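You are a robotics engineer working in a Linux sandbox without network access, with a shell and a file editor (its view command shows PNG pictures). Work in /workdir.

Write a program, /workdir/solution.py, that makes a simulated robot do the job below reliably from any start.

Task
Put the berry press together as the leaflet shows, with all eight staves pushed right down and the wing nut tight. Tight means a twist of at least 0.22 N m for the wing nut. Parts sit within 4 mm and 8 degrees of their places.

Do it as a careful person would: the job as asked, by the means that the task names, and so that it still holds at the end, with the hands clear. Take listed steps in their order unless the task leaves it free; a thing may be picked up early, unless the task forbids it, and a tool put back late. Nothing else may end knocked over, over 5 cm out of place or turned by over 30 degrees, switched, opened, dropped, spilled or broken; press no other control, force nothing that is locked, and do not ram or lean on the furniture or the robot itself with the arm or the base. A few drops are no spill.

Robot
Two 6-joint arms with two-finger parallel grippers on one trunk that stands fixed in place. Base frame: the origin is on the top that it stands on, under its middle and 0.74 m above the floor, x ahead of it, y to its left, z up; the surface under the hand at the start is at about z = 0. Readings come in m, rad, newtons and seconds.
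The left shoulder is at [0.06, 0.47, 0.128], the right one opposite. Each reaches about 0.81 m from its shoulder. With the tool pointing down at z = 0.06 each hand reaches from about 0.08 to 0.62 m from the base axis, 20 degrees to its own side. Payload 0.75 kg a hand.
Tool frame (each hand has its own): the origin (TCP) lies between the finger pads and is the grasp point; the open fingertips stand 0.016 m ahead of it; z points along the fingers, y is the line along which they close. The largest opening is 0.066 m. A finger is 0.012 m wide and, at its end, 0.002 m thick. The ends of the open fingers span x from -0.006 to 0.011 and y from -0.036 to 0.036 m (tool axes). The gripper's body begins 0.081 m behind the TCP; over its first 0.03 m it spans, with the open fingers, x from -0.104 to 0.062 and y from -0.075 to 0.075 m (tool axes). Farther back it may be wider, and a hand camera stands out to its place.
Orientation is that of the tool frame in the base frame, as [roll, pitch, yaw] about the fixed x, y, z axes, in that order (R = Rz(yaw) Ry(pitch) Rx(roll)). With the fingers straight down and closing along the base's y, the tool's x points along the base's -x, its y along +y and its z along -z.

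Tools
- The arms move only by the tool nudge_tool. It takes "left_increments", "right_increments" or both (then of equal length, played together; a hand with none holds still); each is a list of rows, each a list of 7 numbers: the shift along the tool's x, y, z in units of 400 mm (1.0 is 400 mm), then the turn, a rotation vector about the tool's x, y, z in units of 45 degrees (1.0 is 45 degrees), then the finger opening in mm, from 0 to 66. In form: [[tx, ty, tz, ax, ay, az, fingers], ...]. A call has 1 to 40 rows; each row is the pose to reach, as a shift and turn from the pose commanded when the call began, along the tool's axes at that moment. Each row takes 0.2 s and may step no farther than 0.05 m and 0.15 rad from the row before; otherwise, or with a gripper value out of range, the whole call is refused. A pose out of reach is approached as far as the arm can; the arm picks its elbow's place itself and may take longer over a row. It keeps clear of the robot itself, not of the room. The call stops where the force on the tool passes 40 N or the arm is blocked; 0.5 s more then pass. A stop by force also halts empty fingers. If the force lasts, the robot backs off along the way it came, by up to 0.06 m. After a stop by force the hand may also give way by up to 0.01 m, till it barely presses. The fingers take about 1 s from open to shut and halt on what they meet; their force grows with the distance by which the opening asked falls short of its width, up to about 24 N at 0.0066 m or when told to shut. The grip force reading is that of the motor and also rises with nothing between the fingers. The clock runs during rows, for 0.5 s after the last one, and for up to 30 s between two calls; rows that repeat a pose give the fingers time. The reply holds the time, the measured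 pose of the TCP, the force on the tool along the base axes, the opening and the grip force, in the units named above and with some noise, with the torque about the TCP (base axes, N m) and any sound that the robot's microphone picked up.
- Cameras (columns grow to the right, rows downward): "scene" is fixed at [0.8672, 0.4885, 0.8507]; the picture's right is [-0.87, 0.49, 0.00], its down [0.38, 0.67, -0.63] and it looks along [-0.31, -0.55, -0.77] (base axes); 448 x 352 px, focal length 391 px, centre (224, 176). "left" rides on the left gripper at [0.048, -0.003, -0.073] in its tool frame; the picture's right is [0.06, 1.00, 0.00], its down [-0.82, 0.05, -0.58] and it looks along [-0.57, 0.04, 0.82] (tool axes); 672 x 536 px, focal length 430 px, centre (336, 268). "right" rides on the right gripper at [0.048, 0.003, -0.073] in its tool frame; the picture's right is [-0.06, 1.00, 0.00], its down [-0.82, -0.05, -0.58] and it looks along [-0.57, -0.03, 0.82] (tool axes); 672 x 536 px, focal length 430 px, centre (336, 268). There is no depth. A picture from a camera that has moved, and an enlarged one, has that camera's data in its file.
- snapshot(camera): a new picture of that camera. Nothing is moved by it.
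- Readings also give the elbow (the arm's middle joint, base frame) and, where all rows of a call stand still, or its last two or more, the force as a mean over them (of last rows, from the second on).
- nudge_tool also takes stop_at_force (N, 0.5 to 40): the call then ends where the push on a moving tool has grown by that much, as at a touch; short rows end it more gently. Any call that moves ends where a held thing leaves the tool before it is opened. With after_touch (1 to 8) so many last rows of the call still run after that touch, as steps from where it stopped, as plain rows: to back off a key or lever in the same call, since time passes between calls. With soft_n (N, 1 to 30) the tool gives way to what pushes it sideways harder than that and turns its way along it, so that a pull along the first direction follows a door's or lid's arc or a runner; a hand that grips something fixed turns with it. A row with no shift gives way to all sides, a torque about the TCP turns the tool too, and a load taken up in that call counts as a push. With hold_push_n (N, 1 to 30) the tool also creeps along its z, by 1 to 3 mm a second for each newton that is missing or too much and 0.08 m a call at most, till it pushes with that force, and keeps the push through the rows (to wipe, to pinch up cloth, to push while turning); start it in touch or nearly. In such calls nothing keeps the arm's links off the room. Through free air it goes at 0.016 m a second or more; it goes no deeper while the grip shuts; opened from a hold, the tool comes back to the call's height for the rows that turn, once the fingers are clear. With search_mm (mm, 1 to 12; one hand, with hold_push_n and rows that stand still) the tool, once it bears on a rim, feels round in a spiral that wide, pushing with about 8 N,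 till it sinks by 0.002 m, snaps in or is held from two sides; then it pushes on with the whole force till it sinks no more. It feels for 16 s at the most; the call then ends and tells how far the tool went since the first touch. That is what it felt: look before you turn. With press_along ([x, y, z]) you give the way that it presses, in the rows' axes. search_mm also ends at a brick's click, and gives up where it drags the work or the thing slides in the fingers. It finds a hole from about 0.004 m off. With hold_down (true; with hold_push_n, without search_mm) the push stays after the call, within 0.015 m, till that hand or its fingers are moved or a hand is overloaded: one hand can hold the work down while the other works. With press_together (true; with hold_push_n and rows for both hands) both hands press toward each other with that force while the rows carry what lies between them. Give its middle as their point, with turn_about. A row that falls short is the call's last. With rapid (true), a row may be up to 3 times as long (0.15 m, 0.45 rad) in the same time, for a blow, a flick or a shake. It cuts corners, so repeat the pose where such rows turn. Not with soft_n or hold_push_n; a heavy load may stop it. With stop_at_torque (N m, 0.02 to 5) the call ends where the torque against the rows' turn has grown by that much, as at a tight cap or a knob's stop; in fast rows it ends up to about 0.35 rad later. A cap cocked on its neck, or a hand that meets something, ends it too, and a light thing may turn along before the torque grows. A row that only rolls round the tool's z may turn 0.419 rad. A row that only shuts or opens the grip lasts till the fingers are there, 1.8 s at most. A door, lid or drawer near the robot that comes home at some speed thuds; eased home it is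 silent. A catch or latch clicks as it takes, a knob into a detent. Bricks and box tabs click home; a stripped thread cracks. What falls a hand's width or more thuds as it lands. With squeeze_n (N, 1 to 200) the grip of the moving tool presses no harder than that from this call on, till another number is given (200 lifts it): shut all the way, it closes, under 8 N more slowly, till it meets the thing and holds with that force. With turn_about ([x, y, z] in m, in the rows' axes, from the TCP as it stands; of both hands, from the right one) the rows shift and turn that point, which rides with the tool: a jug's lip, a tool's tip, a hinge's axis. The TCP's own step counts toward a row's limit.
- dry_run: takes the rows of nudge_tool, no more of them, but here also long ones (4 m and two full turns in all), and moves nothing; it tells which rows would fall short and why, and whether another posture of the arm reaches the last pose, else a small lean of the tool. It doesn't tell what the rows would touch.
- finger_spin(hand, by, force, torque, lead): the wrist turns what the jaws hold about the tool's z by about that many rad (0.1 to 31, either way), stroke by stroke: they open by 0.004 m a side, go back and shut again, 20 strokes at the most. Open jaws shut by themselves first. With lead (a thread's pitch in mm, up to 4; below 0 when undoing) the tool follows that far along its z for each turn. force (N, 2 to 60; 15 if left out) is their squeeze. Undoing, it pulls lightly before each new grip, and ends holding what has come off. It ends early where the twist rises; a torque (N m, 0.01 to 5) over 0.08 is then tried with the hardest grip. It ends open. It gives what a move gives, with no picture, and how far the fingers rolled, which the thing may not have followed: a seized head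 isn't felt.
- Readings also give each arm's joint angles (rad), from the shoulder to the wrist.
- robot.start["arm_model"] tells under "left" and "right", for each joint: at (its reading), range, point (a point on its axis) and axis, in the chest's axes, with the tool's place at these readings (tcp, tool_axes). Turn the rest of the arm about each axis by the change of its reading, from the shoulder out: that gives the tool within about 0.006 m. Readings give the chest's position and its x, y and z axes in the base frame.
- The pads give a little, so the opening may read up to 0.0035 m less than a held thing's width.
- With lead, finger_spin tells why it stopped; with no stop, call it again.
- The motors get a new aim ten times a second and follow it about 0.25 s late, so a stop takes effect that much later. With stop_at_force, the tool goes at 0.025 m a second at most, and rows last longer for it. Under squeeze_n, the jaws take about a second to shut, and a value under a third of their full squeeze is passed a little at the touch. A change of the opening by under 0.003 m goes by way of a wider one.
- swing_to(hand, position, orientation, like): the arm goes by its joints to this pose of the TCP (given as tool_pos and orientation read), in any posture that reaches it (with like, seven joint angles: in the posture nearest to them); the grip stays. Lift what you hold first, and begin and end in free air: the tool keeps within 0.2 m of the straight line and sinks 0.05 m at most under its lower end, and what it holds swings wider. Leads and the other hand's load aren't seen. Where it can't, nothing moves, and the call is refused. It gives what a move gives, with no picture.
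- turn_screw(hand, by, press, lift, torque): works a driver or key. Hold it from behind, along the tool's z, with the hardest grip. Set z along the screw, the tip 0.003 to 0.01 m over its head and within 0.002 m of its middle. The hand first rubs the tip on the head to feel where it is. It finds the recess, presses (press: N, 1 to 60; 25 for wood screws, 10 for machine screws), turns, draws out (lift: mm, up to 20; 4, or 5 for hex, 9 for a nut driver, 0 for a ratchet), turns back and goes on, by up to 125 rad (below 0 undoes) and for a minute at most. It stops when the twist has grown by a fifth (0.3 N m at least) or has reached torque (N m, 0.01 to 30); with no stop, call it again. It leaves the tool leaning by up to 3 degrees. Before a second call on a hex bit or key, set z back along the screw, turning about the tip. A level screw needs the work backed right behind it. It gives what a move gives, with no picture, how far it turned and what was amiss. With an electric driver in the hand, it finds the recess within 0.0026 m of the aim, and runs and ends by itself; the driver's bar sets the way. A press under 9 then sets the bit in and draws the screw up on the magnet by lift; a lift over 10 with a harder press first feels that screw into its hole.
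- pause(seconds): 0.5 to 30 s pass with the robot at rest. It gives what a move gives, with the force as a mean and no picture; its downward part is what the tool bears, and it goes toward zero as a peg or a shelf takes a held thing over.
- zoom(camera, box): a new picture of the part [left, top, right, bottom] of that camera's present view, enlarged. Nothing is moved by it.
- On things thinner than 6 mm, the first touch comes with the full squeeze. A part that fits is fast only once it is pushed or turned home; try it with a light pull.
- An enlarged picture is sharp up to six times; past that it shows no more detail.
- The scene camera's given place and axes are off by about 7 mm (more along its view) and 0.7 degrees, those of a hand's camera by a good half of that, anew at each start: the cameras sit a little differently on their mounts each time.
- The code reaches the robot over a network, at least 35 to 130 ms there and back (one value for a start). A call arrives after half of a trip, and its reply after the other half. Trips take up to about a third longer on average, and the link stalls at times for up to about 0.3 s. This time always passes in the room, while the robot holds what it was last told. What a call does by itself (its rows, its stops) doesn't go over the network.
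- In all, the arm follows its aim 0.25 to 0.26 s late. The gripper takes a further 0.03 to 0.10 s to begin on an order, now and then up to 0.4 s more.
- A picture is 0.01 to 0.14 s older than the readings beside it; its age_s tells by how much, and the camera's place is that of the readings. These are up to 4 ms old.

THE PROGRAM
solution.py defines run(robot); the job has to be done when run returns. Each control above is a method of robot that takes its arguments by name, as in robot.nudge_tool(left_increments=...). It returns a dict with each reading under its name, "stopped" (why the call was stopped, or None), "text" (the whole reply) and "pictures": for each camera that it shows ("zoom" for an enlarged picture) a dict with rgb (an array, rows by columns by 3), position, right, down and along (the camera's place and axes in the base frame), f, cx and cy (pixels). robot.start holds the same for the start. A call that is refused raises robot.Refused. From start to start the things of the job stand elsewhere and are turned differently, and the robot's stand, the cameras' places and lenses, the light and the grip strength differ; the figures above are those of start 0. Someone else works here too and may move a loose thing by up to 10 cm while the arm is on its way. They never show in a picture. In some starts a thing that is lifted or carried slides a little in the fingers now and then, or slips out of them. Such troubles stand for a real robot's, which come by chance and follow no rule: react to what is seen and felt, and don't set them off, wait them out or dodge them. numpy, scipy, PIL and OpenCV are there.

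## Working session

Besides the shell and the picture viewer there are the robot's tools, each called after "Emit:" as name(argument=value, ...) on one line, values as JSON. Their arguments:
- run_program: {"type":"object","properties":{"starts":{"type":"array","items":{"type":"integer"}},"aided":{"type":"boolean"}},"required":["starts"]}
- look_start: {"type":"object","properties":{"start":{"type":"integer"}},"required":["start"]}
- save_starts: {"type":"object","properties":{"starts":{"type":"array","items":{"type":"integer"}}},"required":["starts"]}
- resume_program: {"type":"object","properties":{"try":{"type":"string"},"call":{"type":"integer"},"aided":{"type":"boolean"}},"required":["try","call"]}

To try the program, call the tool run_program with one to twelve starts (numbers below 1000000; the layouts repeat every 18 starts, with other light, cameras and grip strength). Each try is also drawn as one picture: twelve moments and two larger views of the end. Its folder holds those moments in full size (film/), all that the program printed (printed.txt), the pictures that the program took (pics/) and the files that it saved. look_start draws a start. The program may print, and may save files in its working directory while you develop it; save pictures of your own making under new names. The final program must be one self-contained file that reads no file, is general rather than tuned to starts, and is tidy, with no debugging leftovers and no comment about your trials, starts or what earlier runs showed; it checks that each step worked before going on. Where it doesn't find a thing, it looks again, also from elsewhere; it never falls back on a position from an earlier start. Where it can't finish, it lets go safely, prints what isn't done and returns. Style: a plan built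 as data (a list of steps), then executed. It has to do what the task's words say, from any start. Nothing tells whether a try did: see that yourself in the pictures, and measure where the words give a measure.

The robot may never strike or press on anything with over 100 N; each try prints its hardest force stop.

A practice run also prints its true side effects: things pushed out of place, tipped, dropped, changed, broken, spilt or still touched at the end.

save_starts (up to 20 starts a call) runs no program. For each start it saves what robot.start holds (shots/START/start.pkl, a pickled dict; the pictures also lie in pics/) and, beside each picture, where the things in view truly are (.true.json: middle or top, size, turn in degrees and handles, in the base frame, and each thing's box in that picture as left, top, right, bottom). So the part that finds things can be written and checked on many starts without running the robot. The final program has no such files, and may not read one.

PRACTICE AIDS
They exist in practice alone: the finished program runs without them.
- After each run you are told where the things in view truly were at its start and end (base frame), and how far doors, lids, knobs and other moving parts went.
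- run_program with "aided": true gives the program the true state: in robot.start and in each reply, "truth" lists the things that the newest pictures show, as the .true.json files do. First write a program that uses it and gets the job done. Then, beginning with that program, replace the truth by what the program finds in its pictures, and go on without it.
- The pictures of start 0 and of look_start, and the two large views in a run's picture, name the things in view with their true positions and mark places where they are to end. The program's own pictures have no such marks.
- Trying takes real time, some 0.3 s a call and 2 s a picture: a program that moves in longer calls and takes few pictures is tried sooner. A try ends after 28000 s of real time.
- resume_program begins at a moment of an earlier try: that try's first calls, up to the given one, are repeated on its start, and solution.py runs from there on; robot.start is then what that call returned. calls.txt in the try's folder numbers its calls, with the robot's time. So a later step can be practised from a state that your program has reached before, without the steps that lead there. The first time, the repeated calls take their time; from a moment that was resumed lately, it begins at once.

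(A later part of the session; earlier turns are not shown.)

```bash
cd /workdir; sed -n 1,400p src/k_assembly.py
```

```text
# ---------------------------------------------------------------- putting the press together

WORKING_REACH = 0.475
ROLL_END = 2.8
TIGHT = 0.33                  # N m as read, which includes the wrist's friction
MOST_SLANT = {CAGE: 4 * DEG, TUBE: 4 * DEG, NUT: 4 * DEG, PLATE: 31 * DEG, BLOCK: 31 * DEG, COLLAR: 31 * DEG}


@dataclass(eq=False)
class Seat:
    """Where a part belongs: a pose in the frame of the pan or the cage."""
    kind: Kind
    base: Kind
    local: np.ndarray
    entry: float              # how high above its seat it meets the mouth that it has to go into or over
    thing: Thing = None
    hold: tuple = None        # the tool's pose in the part's frame as it was let go, and the pinch
    twist: float = 0.0        # the most that the part has borne there


def on_spindle(kind, bottom, yaw=0.0):
    return Seat(kind, PAN, shift(z=bottom + kind.height(UPRIGHT)) @ turn(EZ, yaw), SPINDLE_TOP - bottom)


def in_slot(number):
    return Seat(STAVE, CAGE, turn(EZ, number * np.pi / 4) @ shift(SLOT_RADIUS, 0, 10 * MM), 60 * MM)


def to_segment(points, a, b):
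    """How far points lie from the way from a to b, seen from above."""
    points, way = (points - a)[..., :2], (b - a)[:2]
    return np.linalg.norm(points - np.clip(points @ way / (way @ way + 1e-9), 0, 1)[..., None] * way, axis=-1)


class Assembly(Handling):
    def __init__(self, robot):
        super().__init__(robot)
        self.pan, self.cage = self.all(PAN)[0], self.all(CAGE)[0]
        self.helper, self.builder = self.arms
        self.site = self.meeting = None

    def loose(self, kind=None):
        return [t for t in self.things if not t.fitted and t is not self.pan and kind in (None, t.kind)]

    def survey(self):
        """Finds the parts, and learns how each hand truly stands."""
        self.find_board()
        self.find_leaflet()
        for arm in self.arms:
            self.rest(arm)
        self.discover(self.mosaic(self.cells()), self.scene, self.cells(), self.things)
        staves = [t.position for t in self.all(STAVE) if t.found]
        if not staves or not self.pan.found:
            self.search([self.pan, self.all(STAVE)[0]])
            staves = [t.position for t in self.all(STAVE) if t.found]
        self.helper, self.builder = sorted(self.arms, key=lambda arm: norm(arm.shoulder - np.mean(staves, 0)))
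        for arm, place in ((self.helper, np.mean(staves, 0)), (self.builder, self.pan.position + 0.1 * self.builder.side * EY)):
            view = self.inspect(arm, place * [1, 1, 0], landmarks=5)
            if view:
                self.discover(view, arm.camera, self.cells(place, 0.2), self.things)
            self.rest(arm)
        self.overview = View.of(self.robot.snapshot(camera="scene")["pictures"]["scene"])
        self.find_leaflet()
        self.search(self.things)

    # ---- room to work

    def standing(self, thing):
        """What a hand has to mind as it gets a thing, the arms aside."""
        return self.obstacles(thing, *self.arms)

    def hinders(self, kind, points, site):
        """Whether a thing with these points would be in the way of the pan, or of a hand beside the press."""
        start, spout = self.pan.position, self.pan.pose[:3, :3] @ [0, -0.09, 0]
        for offset, radius, height in ((0 * spout, PAN_RADIUS + 10 * MM, 0), (spout, 35 * MM, 32 * MM)):
            way = to_segment(points, start + offset, site + offset)
            nearing = way < to_segment(points, start + offset, start + offset) - 2 * MM
            if ((way < radius) & nearing & (points[:, 2] > height)).any():
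                return True
        return kind is not CAGE and norm((points.mean(0) - site)[:2]) < 0.15

    def is_gettable(self, thing, obstacles, arms=None):
        return any(next(free_grasps(arm, thing, obstacles, lambda g: release_pose(thing.kind, g.held) is not None, (24, 24, 48)), None)
                   for arm in arms or self.arms)

    def choose_site(self):
        """A place on the board where the builder reaches all round the press, and what must be moved beforehand."""
        options, leaflet = [], Obstacles([(LEAFLET, self.leaflet)], self.board.pose)
        for x, y in itertools.product(np.arange(-0.09, 0.091, 0.015), np.arange(-0.33, 0.331, 0.015)):
            site = apply(self.board.pose, [x, y, BOARD_TOP])
            if 0.36 < norm((site - self.builder.shoulder)[:2]) < WORKING_REACH:
                blockers = [t for t in self.loose() if self.hinders(t.kind, apply(t.pose, t.shape.corners), site)]
                cramped = sum(not self.works_at(self.builder, site + [*p, 0.07], leaflet) for p in circle(0.06, 6))
                cost = 0.5 * norm(site - self.pan.position) + 0.12 * len(blockers) + 1.5 * max(0, 0.22 - abs(site[1]))
                options.append((cost + 0.5 * cramped, site, blockers))
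        late = [t for t in self.loose() if t.kind not in (STAVE, CAGE) and self.is_gettable(t, leaflet)]
        choices, is_movable = [], functools.cache(lambda thing: self.is_gettable(thing, self.standing(thing)))
        for _, self.site, blockers in sorted(options, key=lambda option: option[0])[:80:3]:
            if all(self.free_spots(thing, self.builder) for thing in blockers):
                later = Obstacles([(PRESS, shift(*self.site)), (LEAFLET, self.leaflet)], self.board.pose)
                blockers += [t for t in late if t not in blockers and not self.is_gettable(t, later)]
                movable = list(filter(is_movable, blockers))
                choices.append((len(blockers) - len(movable), self.site, movable))
                if len(movable) == len(blockers):
                    break
        if not choices:
            raise Trouble("there is no room to work in")
        _, self.site, movable = min(choices, key=lambda choice: choice[0])
        return sorted(movable, key=lambda thing: -thing.shape.radius)

    def works_at(self, arm, spot, obstacles):
        """Whether an arm has the reach and the room to point straight down at a spot."""
        T = pose(spot + 0.03 * EZ, turn(EZ, heading_of(spot - arm.shoulder)) @ pose(axes=DOWN))
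        joints = [arm.joints_for(moved(T, rise * EZ), 0.1) for rise in (0, STAND_OFF)]
        return all(q is not None for q in joints) and obstacles.gap(arm.bodies(joints[0])[3:]) > 12 * MM

    def free_spots(self, thing, taker):
        """Level places [(cost, point)] with room round them; the best are where the taker reaches from straight above."""
        radius = {CAGE: 66 * MM, TUBE: 13 * MM}.get(thing.kind, thing.shape.radius)
        grid = np.array([[x, y, 0] for x in np.arange(-0.42, 0.14, 0.015) for y in np.arange(-0.54, 0.55, 0.015)])
        spots = apply(self.board.pose, grid[np.abs(grid[:, 1]) + radius < 0.575])
        reaches = np.linalg.norm((spots - taker.shoulder)[:, :2], axis=1)
        outside, obstacles = beyond_board(self.board.pose, spots), self.standing(thing)
        others = obstacles.points
        gaps = KDTree(others[:, :2]).query(spots[:, :2])[0] - radius
        tall = KDTree(others[others[:, 2] > 0.08, :2]).query(spots[:, :2])[0]
        usable = (reaches > 0.17 + radius) & (gaps > 18 * MM) & ((outside > radius + 0.01) | (outside < -0.5 * radius - 0.012))
        to_site = np.linalg.norm(spots - self.site, axis=1)
        costs = (0.5 * np.linalg.norm(spots - thing.position, axis=1) + 0.3 * to_site + 4 * np.maximum(0, 0.055 - gaps)
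                 + 3 * np.maximum(0, 0.13 - tall) + 3 * np.maximum(0, 0.33 - reaches) + 2 * np.maximum(0, reaches - 0.54)
                 + sum(0.5 * (np.linalg.norm((spots - p)[:, :2], axis=1) < 0.04) for p in thing.left_at))
        ring = np.c_[circle(radius + 6 * MM, 12), np.full(12, 0.05)]
        free = [k for k in np.argsort(costs) if usable[k] and not self.hinders(thing.kind, spots[k] + ring, self.site)]
        for rank, k in enumerate(free):
            if rank > 150 or not self.works_at(taker, spots[k], obstacles):
                costs[k] += 0.2 + 1.5 * to_site[k]
        return [(costs[k], spots[k] + EZ * self.level(spots[k])) for k in sorted(free, key=lambda k: costs[k])]

    def table_plan(self, arm, thing, held, width, spots, suits=lambda goal: True, leeway=0.0):
        """The best (cost, pose) in which an arm that holds a thing like this can let go of it at one of the spots."""
        way, obstacles = release_pose(thing.kind, held), self.standing(thing)
        if way is None:
            return None
        reach = 0.6 + HAND * norm((way @ held)[:2, 2])
        way = moved(way, self.fallen_flat(thing.kind, way)[:3, 3] * [-1, -1, 0])

        def goals(spacing):
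            near = []
            for cost, p in spots:
                if (len(near) < 14 and norm((p - arm.shoulder)[:2]) < reach - 0.025 and not arm.balks_near(p, 0.08)
                        and all(norm(p - n) > spacing for _, n in near)):
                    near.append((cost, p))
            return [(3 * cost, shift(*p + EZ * (thing.kind.height(way) + 3 * MM)) @ turn(EZ, yaw) @ way)
                    for cost, p in near for yaw in np.arange(24) * 15 * DEG]

        def fits(goal, bodies):
            beyond = [arm.joints_for(T, 0.05) for T in (goal @ held @ shift(z=-STAND_OFF), moved(goal @ held, 0.042 * EZ))]
            return (obstacles.gap(bodies) > 9 * MM - leeway and obstacles.gap([(thing.shape, goal)]) > 12 * MM - leeway
                    and obstacles.height(bodies) > -leeway
                    and all(q is not None and obstacles.gap(arm.bodies(q, width)) > 9 * MM - leeway for q in beyond)
                    and not self.hinders(thing.kind, apply(goal, thing.shape.corners), self.site) and suits(goal))

        plans = (best_goal(arm, held, width + 14 * MM, goals(spacing), (0, 0.042), fits) for spacing in (25 * MM, 80 * MM))
        return next(filter(None, plans), None)

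    def set_aside(self, arm, taker):
        """Puts what an arm holds on the table so that the taker can get at it, if need be by way of the taker's hand."""
        thing, checks = arm.held, itertools.count()

        def suits(goal):
            there = SimpleNamespace(kind=thing.kind, shape=thing.shape, pose=self.fallen_flat(thing.kind, goal))
            return next(checks) < 12 and self.is_gettable(there, self.standing(thing), [taker])

        task = arm, thing, inv(thing.local), arm.hold.width, self.free_spots(thing, taker)
        plan = self.table_plan(*task, suits)
        if plan is None and arm is self.helper and taker is self.builder and not taker.held and self.hand_over():
            self.rest(arm)
            return self.set_aside(taker, taker)
        plan = plan or self.table_plan(*task) or self.table_plan(*task, leeway=6 * MM)
        if plan is None and arm.source is None:
            raise Trouble(f"there is no place to put the {thing.kind.name} down")
        self.put_down(arm, plan[1] if plan else arm.source @ thing.local)

    def empty_hands(self, arms):
        for arm in arms:
            if arm.held:
                self.set_aside(arm, self.builder)

    def relay(self, thing, taker):
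        """Moves a thing towards where the taker gets it from straight above, the right way up and out of the way."""
        spots, options = self.free_spots(thing, taker), []
        for arm in self.arms:
            tried = set()

            def style(grasp):
                return round(slant(thing.kind, grasp.held) / (15 * DEG)), grasp.held[2, 0] > 0

            for grasp in free_grasps(arm, thing, self.standing(thing),
                                     lambda g: style(g) not in tried and release_pose(thing.kind, g.held) is not None):
                tried.add(style(grasp))
                plan = self.table_plan(arm, thing, grasp.held, grasp.pinch.width, spots)
                if plan:
                    on_its_side = abs(plan[1][2, :3] @ thing.kind.rests[0][2, :3]) < 0.5
                    options.append((plan[0] + 0.5 * grasp.cost + 3 * on_its_side, arm, grasp))
        if not options:
            return self.push(thing)
        _, arm, grasp = min(options, key=lambda option: option[0])
        self.make_way(arm)
        self.pick(arm, thing, grasp)
        self.set_aside(arm, taker)

    def pushing_poses(self, arm, thing, path, obstacles):
        """Poses that lead the shut fingertips down and along a path beside a thing, as upright as can be; or None."""
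        outward, own = heading_of(path[0] - arm.shoulder), Obstacles([thing.body], None)
        floor, top = self.level(np.array(path), -8 * MM).max(), own.points[:, 2].max()
        heights = [height for height in (floor + 3 * MM, floor + 6.5 * MM) if height < top - 2.5 * MM]
        points = np.vstack([[*path[0][:2], HOVER], np.array(path) * [1, 1, 0]])
        pitches, swings = np.arange(10, 65, 3) * DEG, np.array([0, 12, -12, 24, -24, 45, -45, 70, -70]) * DEG
        for height, pitch, swing in itertools.product(heights, pitches, swings):
            tool = turn(EZ, outward + swing) @ turn(EY, -pitch) @ pose(axes=DOWN) @ shift(-PAD_MIDDLE, 0, -FINGER_TIP)
            poses = [moved(tool, point + (height + 6 * MM * np.sin(pitch)) * EZ) for point in points]
            joints = list(itertools.takewhile(lambda q: q is not None, (arm.joints_for(T, 0.02) for T in poses)))
            if (len(joints) == len(poses) and own.gap(hand_bodies(poses[1], 0)) > 3 * MM
                    and all(self.clearance(arm, q, obstacles, 0) > 2 * MM for q in joints[1::3])):
                return poses
        return None

    def push_plan(self, thing):
        """The arm and the stroke that best bring a thing to where it can be taken hold of."""
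        obstacles, options = self.standing(thing), []
        outside = max(beyond_board(self.board.pose, thing.position), -thing.shape.radius) + 8 * MM
        strokes = [(path, poses[-1], slanted) for path, poses, slanted in pushes(thing.kind, thing.pose)
                   if beyond_board(self.board.pose, poses[-1][:3, 3]) < outside
                   and all(obstacles.gap([(thing.shape, T)]) > 3 * MM and obstacles.height([(thing.shape, T)]) > -3 * MM
                           for T in poses[4::3])]
        for arm in self.arms:
            ranked = sorted((stretch(arm, thing.kind, end) + 0.01 * abs(slanted), k) for k, (path, end, slanted) in enumerate(strokes)
                            if norm(path[1] - arm.shoulder) < 0.79)
            tried = ((cost, self.pushing_poses(arm, thing, strokes[k][0], obstacles), strokes[k][1]) for cost, k in sample(ranked, 120))
            for cost, poses, end in itertools.islice((plan for plan in tried if plan[1]), 16):
                is_enough = self.is_gettable(SimpleNamespace(kind=thing.kind, shape=thing.shape, pose=end), obstacles)
                options.append((cost - is_enough, arm, poses, end))
                if is_enough:
                    break
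        if not options:
            thing.found = False
            raise Trouble(f"neither hand can get at the {thing.kind.name}")
        return min(options, key=lambda option: option[0])[1:]

    def push(self, thing):
        """Slides a thing that no hand can take hold of along with the shut fingertips."""
        arm, poses, end = self.push_plan(thing)
        start = thing.position
        self.make_way(arm)
        arm.opening = 30 * MM
        vantages = [poses[0] @ shift(z=-back) for back in (0.04, 0.02, 0)]
        self.travel(arm, next(vantage for vantage in vantages if arm.joints_for(vantage, 0.01) is not None))
        if not self.sight(arm, thing) or norm(thing.position - start) > 8 * MM:
            raise Trouble(f"the {thing.kind.name} is not where it was")
        arm.set_opening(0)
        poses = [moved(T, (thing.position - start) * [1, 1, 0]) for T in poses]
        goals = [q for a, b in itertools.pairwise(poses) for q in arm.line(a, b, 4 * MM)]
        self.travel(arm, poses[0])
        arm.follow(goals, free=False)
        self.withdraw(arm, HOVER * EZ - 0.04 * poses[0][:3, 2], HOVER * EZ)
        thing.put(end, spread_of(np.array([6, 6, 1]) * MM, np.array([1, 1, 12]) * DEG))
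        arm.set_opening(30 * MM)
        self.sight(arm, thing)

    def towing_poses(self, arm, end, heading):
        """Poses that point one way and hold the spindle while the pan slides to an end; None if there are none."""
        obstacles, poses, last = self.standing(self.pan), [], 0
        for place in np.linspace(self.pan.position, end, 8):
            for pitch in sorted(np.arange(20, 80, 2) * DEG, key=lambda pitch: abs(pitch - last)):
                axes = turn(EZ, heading) @ turn(EY, -pitch) @ pose(axes=DOWN)
                T = shift(*place) @ tool_at(SPINDLE, axes[:3, 2], axes[:3, 1])
                q = arm.joints_for(T, 0.08)
                if q is not None and abs(q[3]) < 1.7 and obstacles.gap(arm.bodies(q, 45 * MM)) > 9 * MM:
                    break
            else:
                return None
            poses.append(T)
            last = pitch
        return poses

    def tow(self, arm, poses):
        """Slides the pan along by its spindle."""
        pan, start = self.pan, self.pan.position
        self.make_way(arm)
        arm.opening = 45 * MM
        self.travel(arm, poses[0] @ shift(z=-STAND_OFF), poses[0][:3, 2])
        if not self.sight(arm, pan) or norm(pan.position - start) > 20 * MM:
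            raise Trouble("the pan is not where it was")
        self.close_in(arm, moved(poses[0], pan.position - start))
        arm.set_opening(0)
        if arm.width < 6 * MM:
            raise Trouble("the fingers missed the spindle")
        grip = apply(inv(arm.pose), pan.position + SPINDLE.centre)
        goals = [q for a, b in itertools.pairwise([arm.pose_at(arm.goal), *poses[1:]]) for q in arm.line(a, b)]
        for _ in range(4):
            arm.follow(goals + goals[-1:], free=False)
            short = (poses[-1][:3, 3] - arm.position) * [1, 1, 0]
            if not 10 * MM < norm(short) < 60 * MM or arm.joints_for(moved(arm.pose_at(arm.goal), short)) is None:
                break
            goals = arm.onward(0.8 * short)
        arm.relax()
        stands = pose([*apply(arm.pose, grip)[:2], BOARD_TOP], pan.pose)
        arm.set_opening(45 * MM)
        self.withdraw(arm, -0.07 * arm.pose[:3, 2])
        pan.put(stands, spread_of(np.array([4, 4, 0.3]) * MM, np.array([0.3, 0.3, 15]) * DEG))
        self.rest(arm)
        pan.found = False
        self.search([pan])

    def bring_pan(self):
        """Clears the way and slides the pan to the site; where the builder cannot get at it, the helper brings it nearer."""
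        self.empty_hands(self.arms)
        self.search(self.things)
        for thing in self.choose_site():
            self.search([thing])
            self.relay(thing, self.builder)
        if self.pan_is_near():
            return
        start, swings = self.pan.position, np.array([-8, 0, *range(10, 81, 10)]) * DEG
        for arm, share in [(self.builder, 1)] + [(self.helper, share) for share in (0.6, 0.45, 0.3, 0.15)]:
            for heading in heading_of(start - arm.shoulder) - arm.side * swings:
                poses = self.towing_poses(arm, start + share * (self.site - start), heading)
                if poses:
                    return self.tow(arm, poses)
        raise Trouble("the pan is out of reach")

    def pan_is_near(self):
        return self.pan.found and norm((self.pan.position - self.site)[:2]) < 20 * MM

    # ---- getting a part into the builder's hand

    def base_of(self, seat):
        return self.all(seat.base)[0]

    def seat_plan(self, seat, thing, held, width):
        """The best of the seat's equal poses for a thing held like this, and how far above it the hand must let go."""
        base, obstacles = self.base_of(seat).pose, self.standing(thing)
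        top = SPINDLE_TOP - PAN_FLOOR + 5 * MM if seat.kind is CAGE else seat.entry
        for drop in np.array({TUBE: (12, 16, 20, 24), CAGE: (0, 4, 6, 8), NUT: (6,)}.get(seat.kind, (0,))) * MM:
            goals = [(0, moved(base @ seat.local @ like, drop * EZ)) for like in seat.kind.likes()]
            goals = [(cost, goal) for cost, goal in goals if (goal @ held)[2, 2] < (-0.985 if seat.kind is NUT else -0.7)]
            plan = best_goal(self.builder, held, width + 7 * MM, goals, (0, top + 25 * MM - drop),
                             lambda _, bodies: obstacles.gap(bodies) > 1.2 * MM)
            if plan:
                return inv(base) @ moved(plan[1], -drop * EZ), drop
        return None

    def direct_grasp(self, seat, thing):
        upright = free_grasps(self.builder, thing, self.standing(thing), lambda g: slant(thing.kind, g.held) < MOST_SLANT[thing.kind])
        return next((g for g in itertools.islice(upright, 30) if self.seat_plan(seat, thing, g.held, g.pinch.width)), None)

    def fetch(self, seat):
        """Gets a part for the seat into the builder's hand, by way of the table if it must."""
        self.empty_hands([self.helper])
        self.search(self.loose(seat.kind))
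        thing = min(self.loose(seat.kind), key=lambda t: norm(t.position - self.builder.shoulder))
        for _ in range(5):
            self.search([thing])
            grasp = self.direct_grasp(seat, thing)
            if grasp:
                self.make_way(self.builder)
                return self.pick(self.builder, thing, grasp)
            self.relay(thing, self.builder)
        raise Trouble(f"the {thing.kind.name} cannot be taken the right way")

    def make_out(self, view, arm, swing=2 * DEG):
        """Learns how the held thing lies in the fingers; if that is not to be seen, the thing goes back on the table."""
        thing = arm.held
        if not self.see_held(view, arm, swing) and not self.see_held(arm.snapshot(), arm):
            self.set_aside(arm, self.helper if thing.kind is STAVE else self.builder)
            raise Trouble(f"the {thing.kind.name} was not to be made out in the fingers")

    def meeting_poses(self, held, taken):
        """Poses for a thing between the hands, with the builder's tool slanting down to it from its own side."""
        across = -self.builder.side
        side = unit(cross(held[:3, 2], taken[:3, 2]))
        for heading, tilt in itertools.product(np.array([45, 65, 85]) * DEG, np.array([40, 50]) * DEG):
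            along = np.array([np.cos(heading) * np.sin(tilt), across * np.sin(heading) * np.sin(tilt), -np.cos(tilt)])
            level = unit(cross(along, EZ))
            axes = np.c_[along, level, cross(along, level)] @ np.array([taken[:3, 2], side, cross(taken[:3, 2], side)])
            for roll in (0, 0.35, -0.35, np.pi, np.pi + 0.35, np.pi - 0.35):
                turned = rot(along * roll) @ axes
                if turned[2] @ held[:3, 2] < -0.4:
                    for x, y, z in itertools.product(np.arange(0.38, 0.59, 0.04), np.arange(-0.12, 0.13, 0.04), (0.12, 0.16, 0.2)):
                        yield pose([x, across * y, z], turned)

    def meeting_plan(self, thing, held, width):
        """Where the helper can hold a thing out, and the builder's pose and pinch on it; the last place used is liked best."""
        room, ways = self.standing(thing), ways_to_take(thing.kind, held, width)
        for batch in (ways[:2], ways[2:10:2], ways[10:60:8]):
            options = []
            for spot, taken in batch:
                for T in self.meeting_poses(held, taken):
```

```bash
cd /workdir; sed -n 400,800p src/k_assembly.py; cat src/l_plan.py
```

```text
                for T in self.meeting_poses(held, taken):
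                    joints = [self.helper.joints_for(T @ held, 0.15)]
                    if joints[0] is not None:
                        joints += [self.builder.joints_for(T @ taken @ shift(z=-back), 0.15) for back in (0, STAND_OFF)]
                    if all(q is not None for q in joints):
                        strain = sum(0.4 * abs(q[3]) + 3 * max(0, 0.55 - q[4]) + 0.1 * abs(q[5]) + 3 * max(0, 0.8 - q[2]) for q in joints)
                        familiar = 0 if self.meeting is None else 5 * norm(T[:3, 3] - self.meeting)
                        options.append((strain + 5 * T[2, 3] + familiar, T, taken, spot, joints))
            for _, T, taken, spot, joints in sorted(options, key=lambda option: option[0])[:400]:
                postures = [arm.bodies(q, 40 * MM) for arm, q in zip((self.helper, self.builder, self.builder), joints)]
                if all(min(room.gap(bodies), room.height(bodies)) > 22 * MM for bodies in postures):
                    return T, taken, spot
        return None

    def hand_over(self):
        """The helper holds out what it has, and the builder takes it; False if the hands cannot meet on it or see it."""
        giver, taker, thing = self.helper, self.builder, self.helper.held
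        plan = self.meeting_plan(thing, inv(thing.local), giver.hold.width)
        if plan is None:
            return False
        T, taken, spot = plan
        self.meeting = T[:3, 3]
        self.travel(giver, T @ inv(thing.local))
        if not self.see_held(self.look(giver, landmarks=0), giver) and not self.see_held(giver.snapshot(), giver):
            return False
        taker.opening = spot.width + 18 * MM
        self.travel(taker, thing.pose @ taken @ shift(z=-STAND_OFF), (thing.pose @ taken)[:3, 2])
        if not self.see(taker.snapshot(), taker.camera, thing, 0.42, [spread_of(2 * MM, 4 * DEG)]):
            self.withdraw(taker, -STAND_OFF * taker.pose[:3, 2])
            self.rest(taker)
            return False
        self.close_in(taker, thing.pose @ taken)
        self.shut_on(taker, thing, spot)
        giver.held = None
        giver.set_opening(giver.hold.width + 18 * MM)
        self.withdraw(giver, -0.06 * giver.pose[:3, 2])
        self.see_held(taker.snapshot(), taker)
        return True

    def fetch_stave(self):
        """The helper picks up the stave nearest to the press and holds it out, and the builder takes it by its end."""
        giver = self.helper
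        if not giver.held:
            if not any(t.found for t in self.loose(STAVE)):
                self.search(self.loose(STAVE)[:1])
            staves = sorted((t for t in self.loose(STAVE) if t.found),
                            key=lambda t: norm(t.position - self.site) + giver.balks_near(t.position, 45 * MM) - t.propped)
            for stave in staves:
                grasps = free_grasps(giver, stave, self.standing(stave), lambda g: g.held[2, 0] * g.pinch.centre[2] < 0, (120, 120, 120))
                grasp = next((g for g in itertools.islice(grasps, 6) if self.meeting_plan(stave, g.held, g.pinch.width)), None)
                if grasp:
                    break
            else:
                self.relay(staves[0], giver)
                raise Trouble("a stave had to be moved first")
            self.pick(giver, stave, grasp)
        if not self.hand_over():
            self.set_aside(giver, giver)
            raise Trouble("the stave could not be handed over as it was held")

    # ---- fitting a part

    def see_press(self, view, camera, without=()):
        """Learns where the press stands, from its pan, its cage and the topmost of the parts on its spindle."""
        parts = [t for t in self.things if (t.fitted or t is self.pan) and t not in without]
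        marks = [t for t in parts if t.kind in (PAN, CAGE)]
        marks += sorted((t for t in parts if t.kind not in (PAN, CAGE, STAVE)), key=lambda t: t.position[2])[-2:]
        slips = [spread_of(np.array([size, size, 0]) * MM, np.array([0, 0, size]) * DEG) for size in (1.5, 7)]
        self.see(view, camera, self.pan, 0.36, slips, parts, learn=False)
        return any([self.see(view, camera, mark, 0.4, group=[t for t in parts if t is mark or t.parent is mark is self.cage])
                    for mark in marks])

    def poses_aside(self, arm, distance):
        """Free poses that lie so far beside the tool, and a little above it."""
        obstacles = self.obstacles(arm, arm.held)
        sides = [moved(arm.pose_at(arm.goal), np.r_[offset, 20 * MM]) for offset in circle(distance, 8)]
        return [T for T in sides if arm.joints_for(T, 0.05) is not None and self.clearance(arm, arm.must_reach(T), obstacles) > 10 * MM]

    def peer(self, arm):
        """Looks at the press from the side on which the held part hides the least of it, and comes back."""
        here, sides, view = arm.pose_at(arm.goal), self.poses_aside(arm, 75 * MM), arm.snapshot()
        marks = [t.body for t in (self.pan, self.cage) if t.fitted or t is self.pan]

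        def shown(T):
            view.camera = T @ arm.camera.local
            hand = hand_bodies(T, arm.width) + [(arm.held.shape, T @ arm.held.local)]
            return sum(len(visible_edges(view, *mark, hand + marks)[0]) for mark in marks)

        if not sides:
            return False
        self.travel(arm, max(sides, key=shown))
        if not self.see_press(arm.snapshot(), arm.camera):
            return False
        self.travel(arm, here)
        return True

    def look_aside(self, arm):
        """Looks at the held part away from the cage, whose edges may pass for its own."""
        sides = self.poses_aside(arm, 50 * MM)
        if sides:
            self.travel(arm, max(sides, key=lambda T: norm(T[:3, 3] - self.pan.position)))
            self.make_out(arm.snapshot(), arm, 3 * DEG)

    def above(self, seat, local, rise):
        """The pose of the builder's tool that has the held part so high above its seat."""
        return moved(self.base_of(seat).pose @ local @ inv(self.builder.held.local), rise * EZ)

    def line_up(self, seat, local, rise):
        """Brings the held part to hover straight above its seat."""
        arm, thing = self.builder, self.builder.held
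        for _ in range(3):
            view = arm.snapshot()
            self.make_out(view, arm, (0.5 if seat.kind is STAVE else 2) * DEG)
            if not self.see_press(view, arm.camera) and not self.peer(arm):
                self.rest(arm)
                self.pan.found = False
                raise Trouble("the press is not where it was")
            T = self.above(seat, local, rise)
            foot = apply(inv(arm.pose), thing.position - EZ * thing.kind.height(UPRIGHT))
            miss = arm.miss(T, foot, EZ)
            arm.settle(T, -EZ, foot, 0.8 * MM)
            if miss < 4 * MM:
                return

    def lower(self, distance, pace):
        arm = self.builder
        goals = arm.onward(-distance * EZ, pace)
        arm.follow(goals + goals[-1:], free=False)

    def rise_of(self, seat, thing):
        return thing.position[2] - (self.base_of(seat).pose @ seat.local)[2, 3]

    def stir(self, seat, rise, widths):
        """Leads the hand round in ever wider circles while it presses on, until the held part has sunk below a rise."""
        arm, thing = self.builder, self.builder.held
        middle, last = arm.pose_at(arm.goal), 0
        for width in widths:
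            if self.rise_of(seat, thing) < rise:
                break
            ring = np.c_[circle(1, 9), np.zeros(9)] * np.linspace((last + width) / 2, width, 9)[:, None] * MM
            arm.follow([arm.must_reach(moved(middle, offset)) for offset in ring], free=False)
            last = width
        if last:
            arm.follow([arm.must_reach(middle)] * 2, free=False)
        return self.rise_of(seat, thing) < rise

    def push_home(self, seat, local, drop, attempt):
        """Lowers the lined-up part into its mouth and on down; False if it catches or jams."""
        thing, is_stave = self.builder.held, seat.kind is STAVE
        self.lower(self.rise_of(seat, thing) - seat.entry + 9 * MM, 3 * MM)
        if seat.kind is NUT:
            return self.stir(seat, seat.entry - 2.5 * MM, (2.5, 4)) and self.start_thread(seat)
        if not self.stir(seat, max(seat.entry - 4.5 * MM, drop), (3, 4.5, 6, 7.5)[:1 + attempt // 2 if is_stave else 4]):
            return False
        if is_stave:
            self.lower(11 * MM, 5.5 * MM)
            if self.rise_of(seat, thing) > seat.entry - 13 * MM:
                return False
        self.lower(self.rise_of(seat, thing) - drop + 4 * MM, 7 * MM)
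        self.stir(seat, drop + 2.5 * MM, (3, 5))
        beside = norm((thing.position - (self.base_of(seat).pose @ local)[:3, 3])[:2])
        return self.rise_of(seat, thing) < drop + 9 * MM and beside < 7 * MM

    def insert(self, seat, local, drop):
        """Gets the held part to its seat; whenever it catches, it is drawn out, looked at afresh and lined up anew.

        If that does not help, it goes back on the table, to be taken differently.
        """
        arm, thing = self.builder, self.builder.held
        for attempt in range(5):
            self.line_up(seat, local, seat.entry + 6 * MM)
            with suppress(Stop):
                if self.push_home(seat, local, drop, attempt):
                    return
            self.withdraw(arm, (self.above(seat, local, seat.entry + 15 * MM) - arm.pose_at(arm.goal))[2, 3] * EZ)
            arm.regain_step()
            if seat.kind is STAVE:
                self.look_aside(arm)
                self.travel(arm, self.above(seat, local, seat.entry + 13 * MM))
        self.withdraw(arm, (SPINDLE_TOP - PAN_FLOOR if seat.kind is CAGE else 20 * MM) * EZ)
        self.set_aside(arm, self.helper if seat.kind is STAVE else arm)
        raise Trouble(f"the {thing.kind.name} does not go in")

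    def take_back(self, seat):
        """Takes hold again of a part that is not well seated, and draws it out."""
        arm, thing, (held, spot) = self.builder, seat.thing, seat.hold
        arm.opening = spot.width + 9 * MM
        self.travel(arm, thing.pose @ held @ shift(z=-0.6 * STAND_OFF), (thing.pose @ held)[:3, 2])
        self.see(arm.snapshot(), arm.camera, thing)
        self.close_in(arm, thing.pose @ held)
        self.shut_on(arm, thing, spot)
        seat.thing, thing.fitted = None, False
        self.withdraw(arm, (seat.entry + 18 * MM - self.rise_of(seat, thing)) * EZ)

    def fit_part(self, seat):
        arm = self.builder
        self.find_press()
        if self.is_seated(seat):
            return
        if seat.thing:
            self.take_back(seat)
        if not arm.held:
            self.fetch_stave() if seat.kind is STAVE else self.fetch(seat)
        thing, base = arm.held, self.base_of(seat)
        plan = self.seat_plan(seat, thing, inv(thing.local), arm.hold.width)
        if plan is None:
            self.set_aside(arm, self.helper if seat.kind is STAVE else arm)
            raise Trouble(f"the {thing.kind.name} cannot be fitted as it is held")
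        local, drop = plan
        if seat.kind is NUT:
            local = local @ turn(EZ, ROLL_END - arm.side * arm.must_reach(self.above(seat, local, seat.entry))[5])
        if seat.kind is CAGE and norm((thing.position - base.position)[:2]) > 15 * MM:
            self.travel(arm, self.above(seat, local, SPINDLE_TOP - PAN_FLOOR + 12 * MM))
            arm.follow(arm.line(arm.pose_at(arm.goal), self.above(seat, local, seat.entry + 20 * MM), 15 * MM))
        elif seat.kind is not CAGE:
            self.travel(arm, self.above(seat, local, seat.entry + 13 * MM))
        seat.hold = inv(thing.local), arm.hold
        try:
            self.insert(seat, local, drop)
            seat.hold = inv(thing.local), arm.hold
            self.let_go(arm, 7 * MM if seat.kind is not NUT else 14 * MM, base)
        except (Slip, Stop) as mishap:
            if arm.held:
                raise
            print(f"above the seat of the {thing.kind.name}: {mishap}")
        seat.thing, thing.fitted, thing.found = thing, True, True
        doubt = spread_of(np.array([1.2, 1.2, 1]) * MM, np.array([1.5, 1.5, 3]) * DEG)
        thing.put(thing.pose if seat.kind is NUT else base.pose @ local, doubt, base)
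        self.withdraw(arm, EZ * max(0.045, SPINDLE_TOP + 0.045 - arm.position[2] if seat.kind is not STAVE else 0))

    def find_press(self):
        """Finds the pan anew, with all that is in it, if it was not where it should be."""
        if self.pan.found:
            return
        parts = [t for t in self.things if t.fitted]
        try:
            for part in parts:
                part.found = False
            self.search([self.pan])
        finally:
            for part in parts:
                part.found = True
        if not parts and norm((self.pan.position - self.site)[:2]) > 30 * MM:
            self.bring_pan()

    def misfit(self, seat):
        """How far a fitted part is beside and above its place, and how far it is tilted and turned in all."""
        off = inv(seat.local) @ seat.thing.local
        turned = min(norm(rotvec(off @ like)) for like in seat.kind.likes(120))
        return norm(off[:2, 3]), off[2, 3], angle_between(off[:3, 2] * np.sign(off[2, 2]), EZ), turned

    def sits_well(self, seat):
        beside, above, tilt, turned = self.misfit(seat)
        if seat.kind is NUT:
            return beside < 3 * MM and above < seat.entry - 2 * MM and tilt < 5 * DEG
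        is_down = above < (5 if seat.kind is TUBE else 2.5) * MM    # the plate that rests on the tube shows its height better
        return is_down and beside < 3.6 * MM and turned < 6.5 * DEG and (seat.kind is not CAGE or tilt < 2 * DEG)

    def is_seated(self, seat):
        """Looks at a fitted part, from elsewhere too if need be; one that is not to be seen there counts as lost."""
        arm, thing, is_there = self.builder, seat.thing, False
        if thing is None:
            return False
        slips = [spread_of(np.array([1, 1, 2]) * MM * size, np.array([1.5, 1.5, 3]) * DEG * size) for size in (1.5, 4)]
        slips.append(spread_of(np.array([2 * MM, 2 * MM, seat.entry / 2]), 3 * DEG))
        for again in (False, True):
            view = self.inspect(arm, thing.position) if again else arm.snapshot()
            if view:
                self.see_press(view, arm.camera, [thing])
            if view and self.see(view, arm.camera, thing, 0.45, slips):
                is_there = True
                if self.sits_well(seat):
                    return True
        if not is_there:
            seat.thing, thing.fitted, thing.found = None, False, False
            thing.attach(None)
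        return False

    # ---- the wing nut

    def twist(self, angle, pace=0.125, **options):
        """Turns the held nut clockwise about its own axis; returns whether the twist rose."""
        arm = self.builder
        start = arm.pose_at(arm.goal)
        axis = apply(start, arm.held.local[:3, 3])
        angles = np.linspace(0, angle, 2 + int(abs(angle) / pace))[1:]
        goals = [arm.must_reach(shift(*axis) @ turn(EZ, -a) @ shift(*-axis) @ start) for a in angles]
        return bool(arm.follow(goals + goals[-1:], free=False, **options))

    def roll_left(self):
        return ROLL_END + self.builder.side * self.builder.goal[5]

    def start_thread(self, seat):
        """Gives the nut its first turn on the spindle's end; returns whether it has sunk over it."""
        arm, nut = self.builder, self.builder.held
        self.twist(self.roll_left(), stop_at_torque=0.25)
        self.see_held(arm.snapshot(), arm)
        return self.rise_of(seat, nut) < seat.entry - 3 * MM and norm((nut.position - self.pan.position)[:2]) < 5 * MM

    def grip_nut(self, nut):
        """Turns the open hand back as far as it can, and takes the nut by its body, between the wings."""
        arm = self.builder
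        centre = apply(nut.pose, NUT_BODY.centre)
        grips = []
        for yaw in np.r_[-24:25:6, 156:205:6] * DEG:
            across = rot(EZ * (heading_of(nut.pose[:, 1]) + yaw)) @ EX
            T = shift(*centre - NUT_BODY.centre) @ tool_at(NUT_BODY, -EZ, across)
            q = arm.joints_for(T)
            if q is not None and abs(q[5]) < ROLL_END:
                grips.append((-arm.side * q[5] + 0.01 * abs(wrap(yaw, np.pi)), T, q))
        if not grips:
            raise Trouble("the wing nut is out of reach")
        _, T, q = min(grips, key=lambda grip: grip[0])
        arm.opening = NUT_BODY.width + 14 * MM
        if norm((arm.position - T[:3, 3])[:2]) < 12 * MM and arm.in_step:
            arm.roll_to(q[5])
        else:
            self.travel(arm, moved(T, 40 * MM * EZ))
        self.close_in(arm, T)
        self.shut_on(arm, nut, replace(NUT_BODY, across=nut.pose[:3, :3].T @ T[:3, 1]))

    def release_nut(self, seat):
        arm, nut = self.builder, seat.thing
        stands = pose([*self.pan.position[:2], nut.position[2]], turn(EZ, heading_of(nut.pose[:, 0])))
        arm.held = None
        arm.set_opening(NUT_BODY.width + 14 * MM)
        nut.put(stands, spread_of(np.array([0.3, 0.3, 1]) * MM, np.array([0.5, 0.5, 4]) * DEG), self.pan)
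        self.withdraw(arm, 42 * MM * EZ)
        view = arm.snapshot()
        self.see_press(view, arm.camera, [nut])
        self.see(view, arm.camera, nut, 0.4, [spread_of(np.array([0, 0, size]) * MM, np.array([0, 0, 8 * size]) * DEG) for size in (1, 4)])

    def snug(self, seat):
        """Adds to the twist by small steps until it is ample, or the wrist turns on without it."""
        arm = self.builder
        start = arm.q[5]
        for _ in range(12):
            self.twist(0.022)
            seat.twist = max(seat.twist, arm.wrench[5])
            if seat.twist > 1.2 * TIGHT or abs(arm.q[5] - start) > 0.15:
                break
        arm.relax()

    def screw_down(self, seat):
        """Runs the nut down stroke by stroke, slowly as it nears the collar, and tightens it."""
        arm, nut = self.builder, seat.thing
        if arm.held:
            self.release_nut(seat)
        for _ in range(20):
            if self.is_tight(seat):
                return
            pace = 0.05 if self.rise_of(seat, nut) < 2.8 * MM else 0.125
            self.grip_nut(nut)
            with suppress(Slip):
                self.lower(2 * MM, 2 * MM)
                if self.twist(self.roll_left(), pace, stop_at_torque=0.2) and self.rise_of(seat, nut) < 4 * MM:
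                    self.snug(seat)
            self.release_nut(seat)
        raise Trouble("it does not come tight")

    def is_tight(self, seat):
        return seat.twist > TIGHT and self.rise_of(seat, seat.thing) < 3 * MM

    # ---- troubles, and the end

    def recover(self):
        """Notes what has left the fingers, takes empty hands out of the way, and looks at the table again."""
        for arm in self.arms:
            with suppress(Trouble):
                arm.set_opening(arm.opening)
            with suppress(Trouble):
                if not arm.held:
                    arm.set_opening(max(arm.opening, 12 * MM))
                    self.rest(arm)
        for thing in self.loose():
            if thing.parent is not None and all(thing is not arm.held for arm in self.arms):
                thing.attach(None)
                thing.found = False
        self.take_stock()

    def stand_back(self):
        """Lets go of whatever is still in the fingers, where it is safe, and folds both arms away."""
        for arm in self.arms:
            if arm.held and arm.held.fitted:
                self.let_go(arm, 14 * MM, self.pan)
                self.withdraw(arm, 45 * MM * EZ)
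        self.empty_hands(self.arms)
        for arm in (self.builder, self.helper):
            self.rest(arm)

    def hands_are_clear(self):
        return all(not arm.held and self.clearance(arm, arm.q, self.obstacles(arm)) > 5 * MM for arm in self.arms)


# ---------------------------------------------------------------- the plan

@dataclass
class Step:
    name: str
    do: Callable
    worked: Callable
    arguments: tuple = ()


def make_plan():
    nut = on_spindle(NUT, PAN_FLOOR + 126 * MM)
    seats = [("the cage", Seat(CAGE, PAN, shift(z=PAN_FLOOR + 30 * MM), 10 * MM))]
    seats += [(f"stave {number + 1}", in_slot(number)) for number in range(8)]
    seats += [("the drain tube", on_spindle(TUBE, PAN_FLOOR)),
              ("the pressing plate", on_spindle(PLATE, PAN_FLOOR + 50 * MM)),
              ("the lower block", on_spindle(BLOCK, PAN_FLOOR + 84 * MM)),
              ("the upper block", on_spindle(BLOCK, PAN_FLOOR + 100 * MM, np.pi / 2)),
              ("the thrust collar", on_spindle(COLLAR, PAN_FLOOR + 116 * MM)),
              ("the wing nut", nut)]
    return [Step("find the parts", Assembly.survey, lambda job: all(thing.found for thing in job.things)),
            Step("bring the pan within reach", Assembly.bring_pan, Assembly.pan_is_near),
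            *[Step(f"fit {name}", Assembly.fit_part, Assembly.is_seated, (seat,)) for name, seat in seats],
            Step("tighten the wing nut", Assembly.screw_down, Assembly.is_tight, (nut,)),
            Step("take the hands away", Assembly.stand_back, Assembly.hands_are_clear)]


def carry_out(job, step, tries=12):
    for _ in range(tries):
        try:
            step.do(job, *step.arguments)
            if step.worked(job, *step.arguments):
                return True
            print(f"{step.name}: not right yet")
        except (Trouble, ValueError) as trouble:
            print(f"{step.name}: {trouble}")
            job.recover()
    return False


def run(robot):
    job, plan = Assembly(robot), make_plan()
    for number, step in enumerate(plan):
        if not carry_out(job, step):
            carry_out(job, plan[-1], 2)
            print("Not done:", "; ".join(left.name for left in plan[number:-1]) or step.name)
            return
    print("The press is together and the wing nut is tight.")
```

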